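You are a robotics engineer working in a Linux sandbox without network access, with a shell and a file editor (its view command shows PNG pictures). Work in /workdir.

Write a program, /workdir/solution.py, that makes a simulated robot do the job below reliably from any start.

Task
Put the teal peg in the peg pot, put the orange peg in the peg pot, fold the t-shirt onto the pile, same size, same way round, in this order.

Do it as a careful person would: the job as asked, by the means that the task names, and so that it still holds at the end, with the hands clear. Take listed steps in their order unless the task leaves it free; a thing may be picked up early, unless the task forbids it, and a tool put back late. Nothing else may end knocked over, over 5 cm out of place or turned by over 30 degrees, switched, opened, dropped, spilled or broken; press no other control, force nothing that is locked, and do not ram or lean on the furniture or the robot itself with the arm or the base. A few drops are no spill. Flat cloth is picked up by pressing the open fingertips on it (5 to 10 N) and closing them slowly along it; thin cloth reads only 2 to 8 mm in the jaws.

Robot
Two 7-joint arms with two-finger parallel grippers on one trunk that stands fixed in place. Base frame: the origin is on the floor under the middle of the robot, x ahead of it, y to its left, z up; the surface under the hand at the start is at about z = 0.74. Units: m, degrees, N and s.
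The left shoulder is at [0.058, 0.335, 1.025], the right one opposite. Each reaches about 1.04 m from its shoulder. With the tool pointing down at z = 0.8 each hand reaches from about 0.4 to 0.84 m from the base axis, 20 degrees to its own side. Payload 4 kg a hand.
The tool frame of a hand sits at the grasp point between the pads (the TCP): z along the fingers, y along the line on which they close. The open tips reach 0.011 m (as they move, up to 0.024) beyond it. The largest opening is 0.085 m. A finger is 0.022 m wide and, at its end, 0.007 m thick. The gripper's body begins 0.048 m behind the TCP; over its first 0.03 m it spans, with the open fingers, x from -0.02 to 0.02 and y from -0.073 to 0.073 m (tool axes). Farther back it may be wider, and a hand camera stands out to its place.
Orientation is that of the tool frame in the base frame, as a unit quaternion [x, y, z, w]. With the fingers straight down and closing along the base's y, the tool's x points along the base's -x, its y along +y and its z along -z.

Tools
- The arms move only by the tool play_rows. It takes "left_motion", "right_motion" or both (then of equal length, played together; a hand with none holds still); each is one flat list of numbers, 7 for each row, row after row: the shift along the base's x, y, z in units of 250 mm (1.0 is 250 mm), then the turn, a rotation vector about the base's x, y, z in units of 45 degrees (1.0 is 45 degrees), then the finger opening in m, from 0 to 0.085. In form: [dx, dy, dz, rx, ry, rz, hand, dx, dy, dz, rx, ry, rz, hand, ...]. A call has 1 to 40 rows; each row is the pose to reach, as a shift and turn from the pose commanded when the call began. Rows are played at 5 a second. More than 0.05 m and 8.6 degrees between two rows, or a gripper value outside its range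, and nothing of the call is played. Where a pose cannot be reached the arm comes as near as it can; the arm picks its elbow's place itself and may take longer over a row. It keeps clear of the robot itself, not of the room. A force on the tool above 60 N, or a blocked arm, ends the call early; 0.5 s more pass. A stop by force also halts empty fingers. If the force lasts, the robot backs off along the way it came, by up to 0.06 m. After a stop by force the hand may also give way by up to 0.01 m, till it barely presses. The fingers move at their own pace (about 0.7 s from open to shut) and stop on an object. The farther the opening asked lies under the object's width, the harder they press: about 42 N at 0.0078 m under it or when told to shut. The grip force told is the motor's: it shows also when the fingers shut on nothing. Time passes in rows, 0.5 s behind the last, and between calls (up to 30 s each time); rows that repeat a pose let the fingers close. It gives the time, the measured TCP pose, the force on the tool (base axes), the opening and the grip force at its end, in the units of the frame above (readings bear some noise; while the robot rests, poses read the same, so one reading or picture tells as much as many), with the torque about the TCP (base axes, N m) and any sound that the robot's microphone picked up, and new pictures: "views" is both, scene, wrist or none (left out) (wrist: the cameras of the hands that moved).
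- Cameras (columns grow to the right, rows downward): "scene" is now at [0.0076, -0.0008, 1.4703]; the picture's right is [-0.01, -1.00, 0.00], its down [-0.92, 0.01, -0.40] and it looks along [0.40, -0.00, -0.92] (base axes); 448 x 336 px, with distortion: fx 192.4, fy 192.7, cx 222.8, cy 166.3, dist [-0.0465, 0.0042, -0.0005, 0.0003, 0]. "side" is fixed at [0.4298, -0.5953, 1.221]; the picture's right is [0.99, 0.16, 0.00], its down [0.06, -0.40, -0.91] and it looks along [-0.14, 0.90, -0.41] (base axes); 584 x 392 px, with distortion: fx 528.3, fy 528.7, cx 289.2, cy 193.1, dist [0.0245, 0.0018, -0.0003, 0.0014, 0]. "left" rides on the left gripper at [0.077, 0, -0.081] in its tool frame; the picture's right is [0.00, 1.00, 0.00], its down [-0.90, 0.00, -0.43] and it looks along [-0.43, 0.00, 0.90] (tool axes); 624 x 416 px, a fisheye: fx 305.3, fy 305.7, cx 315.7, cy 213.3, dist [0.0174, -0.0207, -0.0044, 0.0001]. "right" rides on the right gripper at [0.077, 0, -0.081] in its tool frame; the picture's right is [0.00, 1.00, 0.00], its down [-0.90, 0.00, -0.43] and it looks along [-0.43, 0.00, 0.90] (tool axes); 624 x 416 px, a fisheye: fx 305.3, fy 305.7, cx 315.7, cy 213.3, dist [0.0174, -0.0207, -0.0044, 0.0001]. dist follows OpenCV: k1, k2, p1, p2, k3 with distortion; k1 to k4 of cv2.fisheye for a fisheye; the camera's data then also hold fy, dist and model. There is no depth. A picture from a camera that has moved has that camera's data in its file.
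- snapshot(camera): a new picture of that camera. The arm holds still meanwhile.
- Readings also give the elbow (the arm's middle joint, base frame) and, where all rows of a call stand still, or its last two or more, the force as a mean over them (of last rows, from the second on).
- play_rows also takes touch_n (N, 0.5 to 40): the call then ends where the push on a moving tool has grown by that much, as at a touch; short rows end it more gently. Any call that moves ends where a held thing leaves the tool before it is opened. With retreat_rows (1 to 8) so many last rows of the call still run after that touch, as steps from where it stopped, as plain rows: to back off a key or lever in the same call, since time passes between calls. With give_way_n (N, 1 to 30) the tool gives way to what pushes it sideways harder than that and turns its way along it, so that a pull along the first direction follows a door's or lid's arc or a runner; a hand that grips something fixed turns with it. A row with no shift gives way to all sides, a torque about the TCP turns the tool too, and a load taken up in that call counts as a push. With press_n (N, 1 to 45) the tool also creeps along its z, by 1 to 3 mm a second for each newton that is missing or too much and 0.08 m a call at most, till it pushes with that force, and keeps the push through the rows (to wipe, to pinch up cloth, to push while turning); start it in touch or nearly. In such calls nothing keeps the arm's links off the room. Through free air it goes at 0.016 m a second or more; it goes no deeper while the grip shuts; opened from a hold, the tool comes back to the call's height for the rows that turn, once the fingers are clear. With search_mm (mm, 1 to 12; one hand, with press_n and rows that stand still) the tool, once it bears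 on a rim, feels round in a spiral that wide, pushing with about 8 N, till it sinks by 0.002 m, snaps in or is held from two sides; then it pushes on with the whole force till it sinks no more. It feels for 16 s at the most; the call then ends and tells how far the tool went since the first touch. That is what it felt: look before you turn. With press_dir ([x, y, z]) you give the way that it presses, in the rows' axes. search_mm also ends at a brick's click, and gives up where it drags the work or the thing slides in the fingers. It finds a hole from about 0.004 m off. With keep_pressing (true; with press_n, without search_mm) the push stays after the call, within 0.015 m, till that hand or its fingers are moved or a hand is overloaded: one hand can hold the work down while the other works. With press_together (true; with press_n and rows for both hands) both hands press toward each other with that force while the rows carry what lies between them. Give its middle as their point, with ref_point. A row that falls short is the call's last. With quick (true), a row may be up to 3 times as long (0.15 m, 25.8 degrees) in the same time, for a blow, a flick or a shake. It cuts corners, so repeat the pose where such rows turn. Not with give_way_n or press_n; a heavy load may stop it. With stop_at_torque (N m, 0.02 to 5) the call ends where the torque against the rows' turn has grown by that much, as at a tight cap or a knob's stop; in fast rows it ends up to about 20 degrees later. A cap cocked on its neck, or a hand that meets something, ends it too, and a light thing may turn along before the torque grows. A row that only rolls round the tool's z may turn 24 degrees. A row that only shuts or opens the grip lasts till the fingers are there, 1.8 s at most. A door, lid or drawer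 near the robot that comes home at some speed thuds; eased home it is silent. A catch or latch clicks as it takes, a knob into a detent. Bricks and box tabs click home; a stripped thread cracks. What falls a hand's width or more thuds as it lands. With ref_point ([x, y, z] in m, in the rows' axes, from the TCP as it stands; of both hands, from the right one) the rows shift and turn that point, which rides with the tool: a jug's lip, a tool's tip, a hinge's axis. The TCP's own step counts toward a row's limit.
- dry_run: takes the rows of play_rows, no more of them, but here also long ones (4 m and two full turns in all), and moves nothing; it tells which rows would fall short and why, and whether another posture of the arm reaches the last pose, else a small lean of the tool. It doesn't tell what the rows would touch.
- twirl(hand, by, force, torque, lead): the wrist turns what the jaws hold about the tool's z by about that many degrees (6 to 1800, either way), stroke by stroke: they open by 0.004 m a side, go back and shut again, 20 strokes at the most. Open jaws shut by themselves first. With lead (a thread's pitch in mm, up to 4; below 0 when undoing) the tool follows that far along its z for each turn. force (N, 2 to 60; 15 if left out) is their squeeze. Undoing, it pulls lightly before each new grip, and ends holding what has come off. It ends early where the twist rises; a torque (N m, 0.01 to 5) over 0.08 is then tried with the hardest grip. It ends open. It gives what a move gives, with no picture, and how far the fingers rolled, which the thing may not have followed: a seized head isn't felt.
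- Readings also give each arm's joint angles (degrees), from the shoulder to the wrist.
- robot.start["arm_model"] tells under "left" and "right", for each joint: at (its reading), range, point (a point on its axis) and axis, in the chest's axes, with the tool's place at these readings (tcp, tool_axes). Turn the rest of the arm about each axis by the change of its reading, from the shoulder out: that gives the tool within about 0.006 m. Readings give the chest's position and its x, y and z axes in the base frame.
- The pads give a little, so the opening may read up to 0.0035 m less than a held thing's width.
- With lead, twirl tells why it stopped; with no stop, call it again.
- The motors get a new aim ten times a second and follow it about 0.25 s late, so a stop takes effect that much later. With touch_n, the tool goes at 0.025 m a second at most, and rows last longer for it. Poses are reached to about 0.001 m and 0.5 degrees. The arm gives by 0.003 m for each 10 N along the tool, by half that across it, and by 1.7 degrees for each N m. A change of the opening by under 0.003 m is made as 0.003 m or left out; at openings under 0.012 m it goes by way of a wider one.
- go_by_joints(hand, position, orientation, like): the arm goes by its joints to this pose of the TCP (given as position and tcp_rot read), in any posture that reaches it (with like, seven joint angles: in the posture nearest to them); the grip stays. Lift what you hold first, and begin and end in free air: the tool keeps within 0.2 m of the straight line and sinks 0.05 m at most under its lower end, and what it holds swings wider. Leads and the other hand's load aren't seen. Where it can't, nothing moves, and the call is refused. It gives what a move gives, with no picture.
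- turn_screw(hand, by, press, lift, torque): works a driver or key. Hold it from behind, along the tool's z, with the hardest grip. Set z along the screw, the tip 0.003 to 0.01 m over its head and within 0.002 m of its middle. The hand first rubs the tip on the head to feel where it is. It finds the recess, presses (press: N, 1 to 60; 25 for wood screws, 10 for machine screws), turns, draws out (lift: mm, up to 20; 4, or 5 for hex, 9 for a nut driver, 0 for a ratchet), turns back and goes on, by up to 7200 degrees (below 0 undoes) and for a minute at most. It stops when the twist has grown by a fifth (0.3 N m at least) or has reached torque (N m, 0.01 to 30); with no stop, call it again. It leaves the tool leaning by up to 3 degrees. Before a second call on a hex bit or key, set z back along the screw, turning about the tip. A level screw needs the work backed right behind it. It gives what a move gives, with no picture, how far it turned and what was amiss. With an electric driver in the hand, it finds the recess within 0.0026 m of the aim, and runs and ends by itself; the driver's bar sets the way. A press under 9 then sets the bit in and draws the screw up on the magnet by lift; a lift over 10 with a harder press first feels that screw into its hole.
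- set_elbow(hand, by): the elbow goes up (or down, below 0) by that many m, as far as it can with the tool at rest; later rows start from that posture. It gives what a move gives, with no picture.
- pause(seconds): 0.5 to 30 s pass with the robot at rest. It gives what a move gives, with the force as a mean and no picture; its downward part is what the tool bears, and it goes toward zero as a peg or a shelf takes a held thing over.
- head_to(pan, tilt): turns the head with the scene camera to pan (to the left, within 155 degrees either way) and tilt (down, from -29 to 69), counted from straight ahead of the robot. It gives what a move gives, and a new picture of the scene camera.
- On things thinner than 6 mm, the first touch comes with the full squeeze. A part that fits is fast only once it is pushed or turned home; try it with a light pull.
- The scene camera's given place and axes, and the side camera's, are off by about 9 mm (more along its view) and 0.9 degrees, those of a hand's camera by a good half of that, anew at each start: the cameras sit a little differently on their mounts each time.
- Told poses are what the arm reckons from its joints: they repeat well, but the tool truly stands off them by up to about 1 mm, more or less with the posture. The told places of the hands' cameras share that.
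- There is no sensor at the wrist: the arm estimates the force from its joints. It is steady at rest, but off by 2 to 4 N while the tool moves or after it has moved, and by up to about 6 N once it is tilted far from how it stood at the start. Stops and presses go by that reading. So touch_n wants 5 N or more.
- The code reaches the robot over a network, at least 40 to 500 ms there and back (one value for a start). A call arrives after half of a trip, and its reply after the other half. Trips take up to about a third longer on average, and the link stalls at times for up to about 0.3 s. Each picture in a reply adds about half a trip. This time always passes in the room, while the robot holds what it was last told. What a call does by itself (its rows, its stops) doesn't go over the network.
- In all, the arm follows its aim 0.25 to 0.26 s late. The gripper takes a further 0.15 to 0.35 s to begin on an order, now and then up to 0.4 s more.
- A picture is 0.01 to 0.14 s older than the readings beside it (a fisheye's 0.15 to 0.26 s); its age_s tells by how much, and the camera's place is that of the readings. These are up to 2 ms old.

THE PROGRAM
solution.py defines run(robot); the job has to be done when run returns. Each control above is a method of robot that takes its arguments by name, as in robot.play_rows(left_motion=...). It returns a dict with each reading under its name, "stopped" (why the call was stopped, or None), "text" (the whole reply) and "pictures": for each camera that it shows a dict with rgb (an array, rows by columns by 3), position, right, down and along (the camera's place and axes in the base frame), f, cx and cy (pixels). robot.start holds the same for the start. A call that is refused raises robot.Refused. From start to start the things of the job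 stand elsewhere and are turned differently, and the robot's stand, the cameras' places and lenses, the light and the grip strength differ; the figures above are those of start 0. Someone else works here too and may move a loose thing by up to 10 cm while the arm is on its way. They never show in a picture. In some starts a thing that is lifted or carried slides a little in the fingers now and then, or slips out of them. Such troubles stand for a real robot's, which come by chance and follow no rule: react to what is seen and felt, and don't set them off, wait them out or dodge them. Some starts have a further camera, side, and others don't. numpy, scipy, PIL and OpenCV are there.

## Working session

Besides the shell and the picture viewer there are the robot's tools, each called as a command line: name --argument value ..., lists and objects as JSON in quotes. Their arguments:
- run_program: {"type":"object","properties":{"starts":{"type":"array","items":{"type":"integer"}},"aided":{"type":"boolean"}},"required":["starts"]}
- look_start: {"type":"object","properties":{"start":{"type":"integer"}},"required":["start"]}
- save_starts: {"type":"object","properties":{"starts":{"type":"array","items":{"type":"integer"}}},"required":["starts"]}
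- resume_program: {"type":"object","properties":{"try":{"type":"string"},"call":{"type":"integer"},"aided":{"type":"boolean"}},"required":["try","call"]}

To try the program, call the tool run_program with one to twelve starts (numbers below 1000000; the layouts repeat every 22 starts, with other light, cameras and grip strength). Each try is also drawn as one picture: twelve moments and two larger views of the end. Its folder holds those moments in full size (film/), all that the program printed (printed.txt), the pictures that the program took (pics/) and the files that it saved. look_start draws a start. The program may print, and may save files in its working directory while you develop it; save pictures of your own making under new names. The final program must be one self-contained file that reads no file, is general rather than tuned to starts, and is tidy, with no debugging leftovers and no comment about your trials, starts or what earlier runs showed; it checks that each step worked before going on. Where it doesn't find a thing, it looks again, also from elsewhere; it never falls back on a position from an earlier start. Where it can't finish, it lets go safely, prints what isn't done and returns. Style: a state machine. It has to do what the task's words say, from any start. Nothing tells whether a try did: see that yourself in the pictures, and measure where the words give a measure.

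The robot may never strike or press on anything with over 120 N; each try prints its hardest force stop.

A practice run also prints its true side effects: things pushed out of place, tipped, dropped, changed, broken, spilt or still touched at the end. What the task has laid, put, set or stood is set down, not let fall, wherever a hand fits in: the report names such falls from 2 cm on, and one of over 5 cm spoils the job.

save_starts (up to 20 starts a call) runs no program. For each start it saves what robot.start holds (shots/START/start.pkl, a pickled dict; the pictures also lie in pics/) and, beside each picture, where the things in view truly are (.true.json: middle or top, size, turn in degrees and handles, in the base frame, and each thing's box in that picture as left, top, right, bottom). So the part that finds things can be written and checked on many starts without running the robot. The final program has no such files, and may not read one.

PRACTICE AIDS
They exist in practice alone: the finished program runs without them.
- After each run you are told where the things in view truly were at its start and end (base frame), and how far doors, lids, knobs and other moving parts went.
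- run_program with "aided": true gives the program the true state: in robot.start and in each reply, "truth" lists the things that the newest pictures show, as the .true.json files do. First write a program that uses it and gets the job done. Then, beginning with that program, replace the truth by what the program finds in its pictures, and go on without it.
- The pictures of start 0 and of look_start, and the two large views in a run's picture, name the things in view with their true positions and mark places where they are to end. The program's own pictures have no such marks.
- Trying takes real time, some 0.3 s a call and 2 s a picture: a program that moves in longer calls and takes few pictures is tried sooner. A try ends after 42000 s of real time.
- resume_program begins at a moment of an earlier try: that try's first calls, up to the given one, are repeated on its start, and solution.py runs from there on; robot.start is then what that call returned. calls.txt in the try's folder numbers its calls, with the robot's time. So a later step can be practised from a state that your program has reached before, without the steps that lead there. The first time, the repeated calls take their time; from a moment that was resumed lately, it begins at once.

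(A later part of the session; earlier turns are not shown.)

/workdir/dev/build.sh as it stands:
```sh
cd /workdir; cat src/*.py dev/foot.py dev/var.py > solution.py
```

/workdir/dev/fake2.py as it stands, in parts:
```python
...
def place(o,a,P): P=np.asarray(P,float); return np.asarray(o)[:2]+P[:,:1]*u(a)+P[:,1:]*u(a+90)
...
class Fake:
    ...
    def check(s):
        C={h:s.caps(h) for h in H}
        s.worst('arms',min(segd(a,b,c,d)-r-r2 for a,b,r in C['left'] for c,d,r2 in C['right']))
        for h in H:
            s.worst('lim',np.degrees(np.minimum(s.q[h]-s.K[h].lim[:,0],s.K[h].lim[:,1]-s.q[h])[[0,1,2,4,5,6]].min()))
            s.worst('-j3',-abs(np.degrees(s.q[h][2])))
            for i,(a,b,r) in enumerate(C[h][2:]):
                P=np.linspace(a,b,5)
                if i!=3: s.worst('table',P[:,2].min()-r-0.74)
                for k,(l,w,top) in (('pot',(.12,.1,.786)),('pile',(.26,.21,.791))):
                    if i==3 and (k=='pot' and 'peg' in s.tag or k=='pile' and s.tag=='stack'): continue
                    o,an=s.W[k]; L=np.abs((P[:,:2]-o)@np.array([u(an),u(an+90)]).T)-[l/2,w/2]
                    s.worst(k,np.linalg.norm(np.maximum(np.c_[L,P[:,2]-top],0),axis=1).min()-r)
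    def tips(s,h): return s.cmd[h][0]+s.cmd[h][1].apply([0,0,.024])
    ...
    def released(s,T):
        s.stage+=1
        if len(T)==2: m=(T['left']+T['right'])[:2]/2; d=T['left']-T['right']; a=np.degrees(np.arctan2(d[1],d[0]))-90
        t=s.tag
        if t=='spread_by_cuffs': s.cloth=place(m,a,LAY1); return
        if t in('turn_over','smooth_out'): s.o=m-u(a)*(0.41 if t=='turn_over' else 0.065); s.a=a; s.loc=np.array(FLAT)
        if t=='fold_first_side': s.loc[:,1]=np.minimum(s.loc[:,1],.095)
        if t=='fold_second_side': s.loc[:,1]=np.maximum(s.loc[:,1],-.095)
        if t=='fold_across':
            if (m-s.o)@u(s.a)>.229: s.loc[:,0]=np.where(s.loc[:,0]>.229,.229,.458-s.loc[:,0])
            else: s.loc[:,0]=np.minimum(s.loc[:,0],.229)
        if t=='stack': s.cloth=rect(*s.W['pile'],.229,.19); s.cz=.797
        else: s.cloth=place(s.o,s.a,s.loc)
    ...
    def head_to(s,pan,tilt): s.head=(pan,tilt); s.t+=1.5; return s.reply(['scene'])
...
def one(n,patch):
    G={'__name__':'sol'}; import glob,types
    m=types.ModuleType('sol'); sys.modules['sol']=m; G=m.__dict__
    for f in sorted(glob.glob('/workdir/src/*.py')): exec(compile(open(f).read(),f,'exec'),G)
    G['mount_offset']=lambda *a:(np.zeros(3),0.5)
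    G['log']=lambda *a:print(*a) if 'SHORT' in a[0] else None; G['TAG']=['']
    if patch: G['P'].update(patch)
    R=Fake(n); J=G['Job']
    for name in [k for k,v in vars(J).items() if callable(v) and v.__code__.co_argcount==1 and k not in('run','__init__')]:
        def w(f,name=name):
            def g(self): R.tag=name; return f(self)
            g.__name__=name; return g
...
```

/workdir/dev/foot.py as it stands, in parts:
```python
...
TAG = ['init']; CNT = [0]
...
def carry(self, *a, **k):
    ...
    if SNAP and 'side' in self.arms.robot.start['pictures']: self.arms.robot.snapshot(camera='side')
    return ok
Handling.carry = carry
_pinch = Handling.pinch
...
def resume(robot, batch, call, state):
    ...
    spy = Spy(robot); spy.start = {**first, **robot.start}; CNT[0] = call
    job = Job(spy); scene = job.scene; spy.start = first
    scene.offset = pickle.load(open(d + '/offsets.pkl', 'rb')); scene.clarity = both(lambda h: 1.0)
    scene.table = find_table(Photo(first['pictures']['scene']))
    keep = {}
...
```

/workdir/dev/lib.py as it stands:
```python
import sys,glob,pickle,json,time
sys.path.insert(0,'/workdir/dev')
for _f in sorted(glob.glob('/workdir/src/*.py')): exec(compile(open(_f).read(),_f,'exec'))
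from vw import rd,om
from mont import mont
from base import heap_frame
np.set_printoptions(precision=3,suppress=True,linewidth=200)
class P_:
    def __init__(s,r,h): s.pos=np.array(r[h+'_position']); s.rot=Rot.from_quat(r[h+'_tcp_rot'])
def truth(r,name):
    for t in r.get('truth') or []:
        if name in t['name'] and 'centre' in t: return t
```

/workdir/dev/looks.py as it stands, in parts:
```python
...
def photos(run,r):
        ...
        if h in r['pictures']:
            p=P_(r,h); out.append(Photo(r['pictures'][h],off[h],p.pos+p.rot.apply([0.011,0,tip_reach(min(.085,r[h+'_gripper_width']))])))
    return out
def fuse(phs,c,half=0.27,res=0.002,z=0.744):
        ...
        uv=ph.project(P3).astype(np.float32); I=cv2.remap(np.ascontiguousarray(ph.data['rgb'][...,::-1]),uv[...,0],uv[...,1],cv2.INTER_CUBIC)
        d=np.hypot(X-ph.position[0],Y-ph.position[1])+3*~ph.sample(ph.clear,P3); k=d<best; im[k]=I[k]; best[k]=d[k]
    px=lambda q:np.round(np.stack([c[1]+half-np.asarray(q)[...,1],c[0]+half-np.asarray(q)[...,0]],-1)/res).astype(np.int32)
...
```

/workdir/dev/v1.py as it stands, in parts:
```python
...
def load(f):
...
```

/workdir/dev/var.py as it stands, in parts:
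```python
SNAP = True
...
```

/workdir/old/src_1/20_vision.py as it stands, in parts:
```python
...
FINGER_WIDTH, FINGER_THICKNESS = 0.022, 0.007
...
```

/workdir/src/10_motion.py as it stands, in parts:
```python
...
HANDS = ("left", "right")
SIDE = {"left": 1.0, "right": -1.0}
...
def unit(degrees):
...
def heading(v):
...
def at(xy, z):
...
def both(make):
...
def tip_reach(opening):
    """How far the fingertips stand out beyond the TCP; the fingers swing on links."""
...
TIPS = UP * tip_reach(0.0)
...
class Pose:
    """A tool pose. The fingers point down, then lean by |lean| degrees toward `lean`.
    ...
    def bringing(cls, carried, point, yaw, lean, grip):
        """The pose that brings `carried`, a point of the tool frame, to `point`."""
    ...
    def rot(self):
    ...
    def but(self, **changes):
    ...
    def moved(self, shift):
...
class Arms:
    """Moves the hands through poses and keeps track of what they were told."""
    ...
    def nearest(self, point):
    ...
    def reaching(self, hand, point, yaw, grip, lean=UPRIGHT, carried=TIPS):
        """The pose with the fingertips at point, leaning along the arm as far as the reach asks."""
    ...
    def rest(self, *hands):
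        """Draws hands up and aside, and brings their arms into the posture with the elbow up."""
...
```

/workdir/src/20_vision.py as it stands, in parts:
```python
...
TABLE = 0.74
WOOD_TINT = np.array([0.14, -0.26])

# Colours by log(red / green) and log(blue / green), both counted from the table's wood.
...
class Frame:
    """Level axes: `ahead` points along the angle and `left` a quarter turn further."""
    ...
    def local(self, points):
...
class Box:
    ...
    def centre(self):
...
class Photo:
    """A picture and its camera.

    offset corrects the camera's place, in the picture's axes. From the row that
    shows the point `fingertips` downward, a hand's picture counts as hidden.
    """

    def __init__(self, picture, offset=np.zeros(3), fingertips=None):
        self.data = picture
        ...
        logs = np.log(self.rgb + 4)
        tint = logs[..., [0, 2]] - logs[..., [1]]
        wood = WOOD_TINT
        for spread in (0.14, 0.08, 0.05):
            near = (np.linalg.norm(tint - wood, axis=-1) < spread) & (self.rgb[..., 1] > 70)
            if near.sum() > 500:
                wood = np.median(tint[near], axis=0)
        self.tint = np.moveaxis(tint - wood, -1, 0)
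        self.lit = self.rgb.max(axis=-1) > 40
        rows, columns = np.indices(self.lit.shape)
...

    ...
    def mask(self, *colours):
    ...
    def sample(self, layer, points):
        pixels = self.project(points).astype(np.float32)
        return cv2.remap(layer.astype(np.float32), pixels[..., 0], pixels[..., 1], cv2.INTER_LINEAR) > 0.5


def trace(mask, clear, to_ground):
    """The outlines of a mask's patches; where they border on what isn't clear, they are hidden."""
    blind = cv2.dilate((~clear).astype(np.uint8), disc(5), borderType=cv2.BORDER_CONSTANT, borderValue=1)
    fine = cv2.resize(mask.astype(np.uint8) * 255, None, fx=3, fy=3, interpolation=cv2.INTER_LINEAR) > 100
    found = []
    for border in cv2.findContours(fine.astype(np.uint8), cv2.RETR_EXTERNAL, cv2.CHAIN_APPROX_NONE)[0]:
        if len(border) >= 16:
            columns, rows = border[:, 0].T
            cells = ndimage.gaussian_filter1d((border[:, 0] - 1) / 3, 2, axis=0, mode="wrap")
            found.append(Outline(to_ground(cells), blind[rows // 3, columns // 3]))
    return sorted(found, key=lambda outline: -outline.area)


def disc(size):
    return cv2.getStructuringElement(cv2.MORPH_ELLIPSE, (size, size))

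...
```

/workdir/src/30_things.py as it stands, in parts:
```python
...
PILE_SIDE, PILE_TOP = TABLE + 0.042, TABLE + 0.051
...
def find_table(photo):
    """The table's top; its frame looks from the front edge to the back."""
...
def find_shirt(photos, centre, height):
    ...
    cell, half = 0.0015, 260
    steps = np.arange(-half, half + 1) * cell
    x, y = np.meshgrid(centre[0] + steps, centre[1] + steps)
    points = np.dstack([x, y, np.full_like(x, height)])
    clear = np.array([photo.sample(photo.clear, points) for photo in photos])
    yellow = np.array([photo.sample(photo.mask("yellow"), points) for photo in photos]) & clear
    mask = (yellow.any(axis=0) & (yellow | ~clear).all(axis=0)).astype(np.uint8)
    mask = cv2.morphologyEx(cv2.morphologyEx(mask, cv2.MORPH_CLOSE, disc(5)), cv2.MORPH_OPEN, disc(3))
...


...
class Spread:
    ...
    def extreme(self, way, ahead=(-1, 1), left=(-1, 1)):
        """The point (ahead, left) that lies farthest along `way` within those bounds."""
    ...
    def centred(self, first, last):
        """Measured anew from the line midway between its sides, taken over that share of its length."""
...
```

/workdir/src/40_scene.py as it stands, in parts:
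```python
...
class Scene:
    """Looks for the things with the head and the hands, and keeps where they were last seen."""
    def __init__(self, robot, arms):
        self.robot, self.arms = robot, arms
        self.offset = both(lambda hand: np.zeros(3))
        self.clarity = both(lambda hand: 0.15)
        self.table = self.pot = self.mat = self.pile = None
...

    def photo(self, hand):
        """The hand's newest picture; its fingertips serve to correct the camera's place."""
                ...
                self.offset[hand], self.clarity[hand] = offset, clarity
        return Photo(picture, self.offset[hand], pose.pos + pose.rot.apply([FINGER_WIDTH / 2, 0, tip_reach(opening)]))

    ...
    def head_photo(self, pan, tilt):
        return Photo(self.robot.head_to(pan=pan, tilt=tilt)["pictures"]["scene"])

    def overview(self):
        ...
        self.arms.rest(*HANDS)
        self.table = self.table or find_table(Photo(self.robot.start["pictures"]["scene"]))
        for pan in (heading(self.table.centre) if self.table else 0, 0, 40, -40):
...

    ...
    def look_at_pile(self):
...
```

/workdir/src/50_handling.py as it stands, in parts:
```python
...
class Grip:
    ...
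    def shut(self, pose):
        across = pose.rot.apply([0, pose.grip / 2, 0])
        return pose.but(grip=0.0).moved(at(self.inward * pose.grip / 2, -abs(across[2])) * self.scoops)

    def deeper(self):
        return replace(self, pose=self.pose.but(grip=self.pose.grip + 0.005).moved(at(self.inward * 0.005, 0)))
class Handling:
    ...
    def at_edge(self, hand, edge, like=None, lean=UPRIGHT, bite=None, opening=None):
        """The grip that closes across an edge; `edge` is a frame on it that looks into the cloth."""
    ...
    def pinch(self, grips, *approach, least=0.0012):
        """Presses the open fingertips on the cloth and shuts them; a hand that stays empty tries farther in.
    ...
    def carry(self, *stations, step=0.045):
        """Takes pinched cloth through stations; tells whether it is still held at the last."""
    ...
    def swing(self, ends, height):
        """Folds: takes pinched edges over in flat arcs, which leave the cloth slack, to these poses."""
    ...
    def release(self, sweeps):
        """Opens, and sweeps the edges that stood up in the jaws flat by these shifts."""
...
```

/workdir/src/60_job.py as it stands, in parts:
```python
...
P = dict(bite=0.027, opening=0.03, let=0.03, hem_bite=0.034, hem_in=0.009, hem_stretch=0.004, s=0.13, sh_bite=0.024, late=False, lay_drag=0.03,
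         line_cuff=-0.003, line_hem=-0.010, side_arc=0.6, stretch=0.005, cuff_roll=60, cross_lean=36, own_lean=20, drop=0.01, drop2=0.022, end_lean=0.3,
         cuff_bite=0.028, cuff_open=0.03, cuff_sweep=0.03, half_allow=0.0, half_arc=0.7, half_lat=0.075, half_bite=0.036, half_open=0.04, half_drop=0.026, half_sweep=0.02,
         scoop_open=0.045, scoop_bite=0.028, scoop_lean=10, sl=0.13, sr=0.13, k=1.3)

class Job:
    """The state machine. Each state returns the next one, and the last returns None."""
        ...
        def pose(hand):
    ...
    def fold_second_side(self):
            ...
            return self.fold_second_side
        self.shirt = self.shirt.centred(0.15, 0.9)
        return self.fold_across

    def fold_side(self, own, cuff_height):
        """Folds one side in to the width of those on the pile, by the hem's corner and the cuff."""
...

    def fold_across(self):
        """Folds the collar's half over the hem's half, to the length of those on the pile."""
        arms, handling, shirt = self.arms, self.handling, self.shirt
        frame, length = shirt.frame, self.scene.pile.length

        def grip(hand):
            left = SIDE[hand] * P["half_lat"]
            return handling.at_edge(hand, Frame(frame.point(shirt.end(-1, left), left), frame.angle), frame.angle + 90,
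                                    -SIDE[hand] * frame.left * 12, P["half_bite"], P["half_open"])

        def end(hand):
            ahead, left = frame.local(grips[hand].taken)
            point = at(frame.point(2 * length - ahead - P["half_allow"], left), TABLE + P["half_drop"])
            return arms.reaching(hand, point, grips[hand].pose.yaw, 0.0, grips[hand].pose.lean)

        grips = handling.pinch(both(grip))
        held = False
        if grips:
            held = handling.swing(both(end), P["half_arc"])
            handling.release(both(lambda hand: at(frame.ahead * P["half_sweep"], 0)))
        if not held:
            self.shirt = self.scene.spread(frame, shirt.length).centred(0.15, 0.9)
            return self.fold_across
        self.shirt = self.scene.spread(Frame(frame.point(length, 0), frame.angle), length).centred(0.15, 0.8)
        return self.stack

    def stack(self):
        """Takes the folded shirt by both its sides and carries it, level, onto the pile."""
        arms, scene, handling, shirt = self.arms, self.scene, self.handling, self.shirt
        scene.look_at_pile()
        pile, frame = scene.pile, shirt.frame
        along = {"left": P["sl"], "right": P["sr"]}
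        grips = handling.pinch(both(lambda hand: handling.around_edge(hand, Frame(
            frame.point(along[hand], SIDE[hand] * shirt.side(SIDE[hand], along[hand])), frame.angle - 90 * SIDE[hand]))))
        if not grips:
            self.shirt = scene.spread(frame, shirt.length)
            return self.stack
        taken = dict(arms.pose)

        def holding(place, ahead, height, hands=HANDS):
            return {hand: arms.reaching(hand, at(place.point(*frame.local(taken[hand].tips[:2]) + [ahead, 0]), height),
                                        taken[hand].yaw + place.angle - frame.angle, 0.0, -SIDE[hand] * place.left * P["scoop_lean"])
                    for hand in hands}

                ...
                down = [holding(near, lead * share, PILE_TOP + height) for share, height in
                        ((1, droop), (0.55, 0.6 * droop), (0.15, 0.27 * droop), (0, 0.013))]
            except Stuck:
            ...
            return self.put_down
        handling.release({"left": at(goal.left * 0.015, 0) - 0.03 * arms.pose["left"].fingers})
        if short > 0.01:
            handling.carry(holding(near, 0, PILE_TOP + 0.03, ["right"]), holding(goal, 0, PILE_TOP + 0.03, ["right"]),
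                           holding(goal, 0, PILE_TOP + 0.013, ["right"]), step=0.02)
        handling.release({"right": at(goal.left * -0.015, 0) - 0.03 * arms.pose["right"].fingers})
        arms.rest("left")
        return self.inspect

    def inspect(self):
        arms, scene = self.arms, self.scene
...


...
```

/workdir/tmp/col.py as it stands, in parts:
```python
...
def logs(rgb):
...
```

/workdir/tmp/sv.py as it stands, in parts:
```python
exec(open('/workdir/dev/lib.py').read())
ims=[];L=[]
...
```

```bash
cd /workdir && mkdir -p old/src_012 && cp src/* old/src_012/ && python - <<'E'
import re
p='src/20_vision.py'; s=open(p).read()
s=s.replace("WOOD_TINT = np.array([0.14, -0.26])\n","")
s=s.replace('''    offset corrects the camera's place, in the picture's axes. From the row that
    shows the point `fingertips` downward, a hand's picture counts as hidden.
    """

    def __init__(self, picture, offset=np.zeros(3), fingertips=None):''','''    wood is about the tint in which this camera shows the table. offset corrects the
    camera's place, in the picture's axes. From the row that shows the point
    `fingertips` downward, a hand's picture counts as hidden.
    """

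    def __init__(self, picture, wood=np.zeros(2), offset=np.zeros(3), fingertips=None):''')
s=s.replace('''        tint = logs[..., [0, 2]] - logs[..., [1]]
        wood = WOOD_TINT
        for spread in (0.14, 0.08, 0.05):
            near = (np.linalg.norm(tint - wood, axis=-1) < spread) & (self.rgb[..., 1] > 70)
            if near.sum() > 500:
                wood = np.median(tint[near], axis=0)
        self.tint = np.moveaxis(tint - wood, -1, 0)
''','''        self.raw_tint = logs[..., [0, 2]] - logs[..., [1]]
        self.bright = self.rgb[..., 1] > 70
        for spread in (0.08, 0.06, 0.05):
            near = (np.linalg.norm(self.raw_tint - wood, axis=-1) < spread) & self.bright
            if near.sum() > 500:
                wood = np.median(self.raw_tint[near], axis=0)
        self.tint = np.moveaxis(self.raw_tint - wood, -1, 0)
''')
s=s.replace('''        return cv2.remap(layer.astype(np.float32), pixels[..., 0], pixels[..., 1], cv2.INTER_LINEAR) > 0.5

''','''        return cv2.remap(layer.astype(np.float32), pixels[..., 0], pixels[..., 1], cv2.INTER_LINEAR)

    def shows(self, mask, points):
        return self.sample(mask, points) > 0.5

    def commonest_tint(self, points):
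        tints = self.sample(self.raw_tint, points)[self.shows(self.bright, points)]
        alike = np.linalg.norm(tints[:, None] - tints[::5], axis=-1) < 0.04
        return np.median(tints[alike[:, alike.sum(axis=0).argmax()]], axis=0)


def level_grid(centre, half, count, height):
    """A square of points about centre; the rows run along x."""
    steps = np.linspace(-half, half, count)
    x, y = np.meshgrid(centre[0] + steps, centre[1] + steps)
    return np.dstack([x, y, np.full_like(x, height)])

''')
open(p,'w').write(s)
p='src/30_things.py'; s=open(p).read()
s=s.replace('''    steps = np.arange(-half, half + 1) * cell
    x, y = np.meshgrid(centre[0] + steps, centre[1] + steps)
    points = np.dstack([x, y, np.full_like(x, height)])
    clear = np.array([photo.sample(photo.clear, points) for photo in photos])
    yellow = np.array([photo.sample(photo.mask("yellow"), points) for photo in photos]) & clear
''','''    points = level_grid(centre, half * cell, 2 * half + 1, height)
    clear = np.array([photo.shows(photo.clear, points) for photo in photos])
    yellow = np.array([photo.shows(photo.mask("yellow"), points) for photo in photos]) & clear
''')
open(p,'w').write(s)
p='src/40_scene.py'; s=open(p).read()
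s=s.replace('''        self.offset = both(lambda hand: np.zeros(3))
''','''        under_hands = (arms.pose["left"].pos + arms.pose["right"].pos)[:2] / 2
        table = level_grid(under_hands + 0.15 * unit(heading(under_hands)), 0.28, 45, TABLE)
        self.wood = {camera: Photo(robot.start["pictures"][camera]).commonest_tint(table) for camera in ("scene", *HANDS)}
        self.offset = both(lambda hand: np.zeros(3))
''')
s=s.replace("return Photo(picture, self.offset[hand], pose.pos + pose.rot.apply([FINGER_WIDTH / 2, 0, tip_reach(opening)]))",
"""fingertips = pose.pos + pose.rot.apply([FINGER_WIDTH / 2, 0, tip_reach(opening)])
        return Photo(picture, self.wood[hand], self.offset[hand], fingertips)""")
s=s.replace('''return Photo(self.robot.head_to(pan=pan, tilt=tilt)["pictures"]["scene"])''','''return Photo(self.robot.head_to(pan=pan, tilt=tilt)["pictures"]["scene"], self.wood["scene"])''')
s=s.replace('''find_table(Photo(self.robot.start["pictures"]["scene"]))''','''find_table(Photo(self.robot.start["pictures"]["scene"], self.wood["scene"]))''')
open(p,'w').write(s)
p='dev/looks.py'; s=open(p).read()
s=s.replace("Photo(r['pictures'][h],off[h],","Photo(r['pictures'][h],woods(run)[h],off[h],").replace("~ph.sample(ph.clear,P3)","~ph.shows(ph.clear,P3)")
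open(p,'w').write(s)
p='dev/foot.py'; s=open(p).read()
s=s.replace("find_table(Photo(first['pictures']['scene']))","find_table(Photo(first['pictures']['scene'], scene.wood['scene']))")
s=s.replace("job = Job(spy); scene = job.scene; spy.start = first","job = Job(spy); scene = job.scene; spy.start = first; scene.wood = Job(spy).scene.wood")
open(p,'w').write(s)
open('dev/lib.py','a').write('''
import functools,types
Photo.__init__.__defaults__=(np.array([0.14,-0.26]),)+Photo.__init__.__defaults__[1:]
def scene_of(start):
    rb=types.SimpleNamespace(start=start); return Scene(rb,Arms(rb))
@functools.lru_cache(None)
def woods(run): return scene_of(pickle.load(open(run+'/r000_start.pkl','rb'))).wood
''')
E
cat > tmp/t2.py <<'E'
import sys; sys.path.insert(0,'/workdir/dev')
from lib import *
import os
bad=0
for f in sorted(glob.glob('/workdir/shots/*/start.pkl'))+sorted(glob.glob('/workdir/runs/*/r000_start.pkl')):
    r=pickle.load(open(f,'rb')); sc=scene_of(r); t=find_table(Photo(r['pictures']['scene'],sc.wood['scene']))
    o=[np.round(list(sc.wood.values()),2).tolist(), t and (round(t.length,2),round(t.width,2),round(t.frame.angle))]
    g=sorted(glob.glob(os.path.dirname(f)+'/r00[1-9]_survey.pkl'))
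    t2=None
    for h in g:
        q=pickle.load(open(h,'rb'))
        if 'scene' in q['pictures']: t2=find_table(Photo(q['pictures']['scene'],sc.wood['scene'])); o.append(t2 and (round(t2.length,2),round(t2.width,2),round(t2.frame.angle))); break
    if not t or not(.7<t.length<.95 and 1.05<t.width<1.35) or t2 and not(.75<t2.length<.9 and 1.15<t2.width<1.3) or '97' in f: print(f,o)
E
python tmp/t2.py | sed 's/np.float64//g' | cut -c1-220
```

```text
/workdir/runs/012_start97/r000_start.pkl [[[0.23000000417232513, -0.3499999940395355], [0.17000000178813934, -0.30000001192092896], [0.14000000059604645, -0.30000001192092896]], ((0.84), (1.23), 0), ((0.83), (1.22), 0)]
```

```bash
cd /workdir && python - <<'E'
p='src/60_job.py'; s=open(p).read()
s=s.replace("scoop_open=0.045, scoop_bite=0.028, scoop_lean=10, sl=0.13, sr=0.13, k=1.3)",
"""scoop_open=0.05, scoop_bite=0.04, scoop_lean=10, sl=0.165, sr=0.165, k=1.0, how="bag", gap=0.025, hem_drop=0.016, hem_arc=0.7, hem_sweep=0.03,
         bag_bite=0.038, bag_open=0.042, two=False, touch=0.012, bow=0.92, drag=0.005, bag_drop=0.014, bag_sweep=0.05, bag_lean=0, bag_scoop=False)""")
s=s.replace('''        self.shirt = self.shirt.centred(0.15, 0.9)
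        return self.fold_across

    def fold_side''','''        self.shirt = self.shirt.centred(0.15, 0.9)
        return self.fold_across if P["how"] == "bag" else self.fold_across_collar

    def fold_side''')
a=s.index("    def fold_across(self):"); b=s.index("    def inspect(self):")
old=s[a:b].replace("def fold_across(","def fold_across_collar(").replace("self.fold_across\n","self.fold_across_collar\n").replace("def stack(","def stack_level(").replace("self.stack\n","self.stack_level\n")
old=old.replace('''-SIDE[hand] * place.left * P["scoop_lean"])''','''-SIDE[hand] * place.left * 35)''')
old=old.replace('''        handling.release({"left": at(goal.left * 0.015, 0) - 0.03 * arms.pose["left"].fingers})
        if short > 0.01:
            handling.carry(holding(near, 0, PILE_TOP + 0.03, ["right"]), holding(goal, 0, PILE_TOP + 0.03, ["right"]),
                           holding(goal, 0, PILE_TOP + 0.013, ["right"]), step=0.02)
        handling.release({"right": at(goal.left * -0.015, 0) - 0.03 * arms.pose["right"].fingers})
''','''        handling.release(both(lambda hand: at(goal.left * SIDE[hand] * 0.06, 0)))
''').replace("(0, 0.013))]","(0, 0.010))]")
new='''    def fold_across(self):
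        """Folds the hem's half over the collar's half."""
        arms, handling, shirt = self.arms, self.handling, self.shirt
        frame = shirt.frame

        def grip(hand):
            side = SIDE[hand]
            corner = frame.point(*shirt.extreme([1, side]) - [0.002, side * 0.006])
            return handling.at_edge(hand, Frame(corner, frame.angle + 180 + 40 * side), frame.angle + 180 - 50 * side,
                                    unit(frame.angle - 50 * side) * 20)

        def end(hand):
            pose = grips[hand].pose
            point = frame.point(shirt.length + P["gap"] - frame.local(grips[hand].taken)[0], frame.local(pose.tips[:2])[1])
            return arms.reaching(hand, at(point, TABLE + P["hem_drop"]), pose.yaw, 0.0, -SIDE[hand] * frame.left * 14)

        grips = handling.pinch(both(grip))
        held = False
        if grips:
            held = handling.swing(both(end), P["hem_arc"])
            handling.release(both(lambda hand: at(frame.ahead * -P["hem_sweep"], 0)))
        if not held:
            self.shirt = self.scene.spread(frame, shirt.length).centred(0.15, 0.9)
            return self.fold_across
        self.shirt = self.scene.spread(frame, shirt.length / 2).centred(0.15, 0.85)
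        return self.stack

    def stack(self):
        """Hangs the folded shirt from its open end, stands its fold on the pile and lays it forward, print up."""
        arms, scene, handling, shirt = self.arms, self.scene, self.handling, self.shirt
        scene.look_at_pile()
        pile, frame = scene.pile, shirt.frame
        holds = both(lambda hand: SIDE[hand] * 0.068) if P["two"] else {arms.nearest(pile.centre): 0.0}

        def grip(hand):
            edge = Frame(frame.point(shirt.end(-1, holds[hand]), holds[hand]), frame.angle)
            grip = handling.at_edge(hand, edge, frame.angle + 180 + 90 * SIDE[hand], -holds[hand] * frame.left * 200, P["bag_bite"], P["bag_open"])
            return replace(grip, scoops=P["bag_scoop"])

        grips = handling.pinch({hand: grip(hand) for hand in holds})
        if not grips:
            self.shirt = scene.spread(frame, shirt.length)
            return self.stack
        hang = shirt.length - np.mean([frame.local(grip.taken)[0] for grip in grips.values()])

        def tilted(foot, level, angle, radius, lean=0):
            """The hands at that distance from the fold, and at that angle forward of straight above it."""
            ahead, height = radius * math.sin(math.radians(angle)), radius * math.cos(math.radians(angle))
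            return {hand: arms.reaching(hand, at(foot.point(ahead, left), level + height), grips[hand].pose.yaw + foot.angle - frame.angle,
                                        0.0, -foot.ahead * lean - left * foot.left * 200) for hand, left in holds.items()}

        fold = Frame(frame.point(shirt.length - 0.01, 0), frame.angle)
        foot = Frame(pile.frame.point(P["touch"] - shirt.length / 2, 0), pile.frame.angle)
        lift = [tilted(fold, TABLE, angle, hang * share) for angle, share in ((-70, 0.92), (-45, 0.92), (-20, 0.97), (-4, 1.0), (-2, 1.6))]
        if not (handling.carry(*lift[:3], step=0.035) and handling.carry(*lift[3:], step=0.035)
                and handling.carry(tilted(foot, PILE_TOP, 0, hang + 0.045), step=0.035)):
            return self.put_down
        lean = P["bag_lean"]
        if not (handling.carry(tilted(foot, PILE_TOP, 3, hang - 0.012), tilted(foot, PILE_TOP, 25, hang * P["bow"], lean * 0.3),
                               tilted(foot, PILE_TOP, 50, hang * P["bow"], lean * 0.6), step=0.025)
                and handling.carry(tilted(foot, PILE_TOP, 72, hang * (1 + P["bow"]) / 2 - P["touch"], lean),
                                   tilted(foot, PILE_TOP + P["bag_drop"], 90, hang - P["touch"] + P["drag"], lean), step=0.025)):
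            return self.put_down
        handling.release({hand: at(foot.ahead * P["bag_sweep"], 0) for hand in holds})
        if P["two"]:
            arms.rest("left")
        return self.inspect

'''
s=s[:a]+new+old+s[b:]
open(p,'w').write(s)
p='src/50_handling.py'; s=open(p).read()
s=s.replace('''        across = pose.rot.apply([0, pose.grip / 2, 0])
        return pose.but(grip=0.0).moved(at(self.inward * pose.grip / 2, -abs(across[2])) * self.scoops)''',
'''        across = pose.rot.apply([0, pose.grip / 2, 0])
        if self.scoops and abs(across[2]) > 0.002:
            return Pose.bringing(TIPS, pose.tips + at(self.inward * pose.grip / 2, 0.001 - abs(across[2])), pose.yaw, pose.lean + self.inward * 12, 0.0)
        return pose.but(grip=0.0).moved(at(self.inward * pose.grip / 2, 0) * self.scoops)''')
open(p,'w').write(s)
p='dev/foot.py'; s=open(p).read()
s=s.replace("    return ok\nHandling.carry","    if SNAP and 'stack' in TAG[0]: self.arms.robot.snapshot(camera='scene')\n    return ok\nHandling.carry")
open(p,'w').write(s)
p='dev/fake2.py'; s=open(p).read()
s=s.replace("if t=='fold_across':","if t.startswith('fold_across'):").replace("if t=='stack': s.cloth","if t.startswith('stack'): s.cloth").replace("k=='pile' and s.tag=='stack'","k=='pile' and s.tag.startswith('stack')")
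open(p,'w').write(s)
E
timeout 560 python dev/fake2.py "list(range(22))" 2>&1 | cut -c1-330
```

```text
0 stage 7 t 247 awake 88 calls 97 pics 23 spread_by_cuffs:-j3=-101(c33 [0.29 0.14 1.11] [ 0.29 -0.28  1.11]) turn_over:-j3=-94.7(c41 [0.28 0.09 1.2 ] [ 0.28 -0.21  1.2 ]) | ok 
1 stage 7 t 247 awake 88 calls 97 pics 23  | ok 
2 stage 7 t 249 awake 88 calls 98 pics 24  | ok 
3 stage 7 t 251 awake 88 calls 98 pics 23 turn_over:lim=11.6(c41 [ 30  29 -70  55  32 105   3] [ -8 -15   4  90   1  98 -75]) fold_first_side:-j3=-83.4(c64 [ 0.71 -0.2   0.92] [ 0.42 -0.33  0.92]) fold_second_side:arms=0.0313(c74 [ 0.43 -0.37  0.83] [ 0.71 -0.33  0.79]) | ok 
4 stage 7 t 249 awake 88 calls 97 pics 23  | ok 
5 stage 7 t 248 awake 88 calls 96 pics 23 put_teal_peg:pot=0.00461(c14 [0.55 0.27 0.77] [ 0.35 -0.52  1.06]) spread_by_cuffs:-j3=-105(c32 [0.29 0.16 1.11] [ 0.3  -0.26  1.11]) turn_over:-j3=-85.7(c41 [0.31 0.11 1.17] [ 0.32 -0.19  1.17]) | ok 
6 stage 7 t 251 awake 87 calls 98 pics 23 put_orange_peg:lim=5.1(c20 [  39   32  -12  139   45   25 -170] [-33   6   0  98   0  76   1]) | ok 
7 stage 7 t 247 awake 87 calls 97 pics 23  | ok 
8 stage 7 t 249 awake 88 calls 97 pics 23  | ok 
9 stage 7 t 250 awake 88 calls 97 pics 23  | ok 
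10 stage 7 t 248 awake 89 calls 96 pics 23  | ok 
11 stage 0 t 15 awake 0 calls 7 pics 4  | Stuck: no table is in sight
12 stage 0 t 15 awake 0 calls 7 pics 4  | Stuck: no table is in sight
13 stage 7 t 247 awake 88 calls 95 pics 23  | ok 
14 stage 0 t 58 awake 0 calls 28 pics 9  | Stuck: the right hand can't reach [0.82 0.35 0.74]
15 stage 7 t 251 awake 88 calls 97 pics 23  | ok 
16 stage 7 t 248 awake 88 calls 96 pics 23  | ok 
17 stage 7 t 254 awake 88 calls 97 pics 23  | ok 
18 stage 7 t 251 awake 88 calls 97 pics 23 spread_by_cuffs:-j3=-82.3(c33 [0.3  0.02 1.11] [ 0.3  -0.4   1.11]) turn_over:lim=9.92(c41 [ 12  34 -82  60  38 107  13] [  9  -2   6  83   0  99 -94]) turn_over:-j3=-84.6(c41 [ 0.29 -0.01  1.2 ] [ 0.29 -0.31  1.2 ]) smooth_out:-j3=-86.3(c51 [ 0.36 -0.03  0.92] [ 0.36 -0.29  0.92]) | ok
19 stage 7 t 248 awake 88 calls 97 pics 23  | ok 
20 stage 7 t 249 awake 88 calls 96 pics 23  | ok 
21 stage 7 t 254 awake 88 calls 95 pics 23 spread_by_cuffs:arms=-0.0309(c31 [0.55 0.27 0.76] [0.7  0.17 0.76]) fold_second_side:arms=0.0227(c72 [0.51 0.15 0.84] [0.79 0.15 0.79]) | ok 
```

```bash
cd /workdir && python - <<'E'
p='dev/fake2.py'; s=open(p).read()
s=s.replace("    G['mount_offset']=","    G['Photo'].commonest_tint=lambda *a:np.array([.137,-.256])\n    G['mount_offset']=")
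open(p,'w').write(s)
p='src/60_job.py'; s=open(p).read()
s=s.replace("line_cuff=-0.003, line_hem=-0.010","line_cuff=-0.001, line_hem=-0.005")
open(p,'w').write(s)
E
cat > dev/var.py <<'E'
SNAP = True
RESUME = {}
_S = dict(how="side", half_sweep=0.05, half_drop=0.022, half_arc=0.55, line_hem=0.0)
VAR = {94: dict(), 95: dict(bag_bite=.03, bag_open=.034, gap=.018), 99: dict(bag_scoop=True, cuff_sweep=.045), 90: dict(bow=.8, gap=.035),
       82: dict(bow=.98, drag=.015, hem_arc=.55), 84: dict(bag_lean=35, hem_sweep=.04), 97: dict(bag_bite=.046, bag_open=.05, cuff_sweep=.045),
       92: dict(two=True), 88: dict(two=True, bag_lean=20, gap=.018, hem_arc=.55), 79: dict(two=True, bow=.8, cuff_sweep=.045),
       98: dict(_S), 104: dict(_S, sl=.135, sr=.135)}
E
(python dev/fake2.py "[11,12,18]" "dict(bag_lean=35)"; python dev/fake2.py "[4,0,13]" "dict(two=True,bag_lean=20)";  python dev/fake2.py "[10,16]" "dict(how='side')") 2>&1 | cut -c1-600; sh dev/build.sh; python -c "import ast;ast.parse(open('solution.py').read())"
```

```text
11 stage 7 t 256 awake 88 calls 98 pics 23  | ok 
12 stage 7 t 255 awake 89 calls 95 pics 23  | ok 
18 stage 7 t 251 awake 88 calls 97 pics 23 spread_by_cuffs:-j3=-82.3(c33 [0.3  0.02 1.11] [ 0.3  -0.4   1.11]) turn_over:lim=9.92(c41 [ 12  34 -82  60  38 107  13] [  9  -2   6  83   0  99 -94]) turn_over:-j3=-84.6(c41 [ 0.29 -0.01  1.2 ] [ 0.29 -0.31  1.2 ]) smooth_out:-j3=-86.3(c51 [ 0.36 -0.03  0.92] [ 0.36 -0.29  0.92]) | ok 
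4 stage 7 t 255 awake 88 calls 98 pics 23  | ok 
0 stage 7 t 251 awake 88 calls 98 pics 23 spread_by_cuffs:-j3=-101(c33 [0.29 0.14 1.11] [ 0.29 -0.28  1.11]) turn_over:-j3=-94.7(c41 [0.28 0.09 1.2 ] [ 0.28 -0.21  1.2 ]) | ok 
13 stage 7 t 252 awake 88 calls 96 pics 23  | ok 
10 stage 7 t 254 awake 83 calls 94 pics 23  | ok SHORT 0.0 [([ 23., -43.]), ([ 23., -41.]), ([ 23., -41.]), ([ 23., -41.])]
16 stage 7 t 254 awake 81 calls 94 pics 23  | ok SHORT 0.0 [([ 15., -55.]), ([ 16., -56.]), ([ 19., -59.]), ([ 22., -62.])]
```

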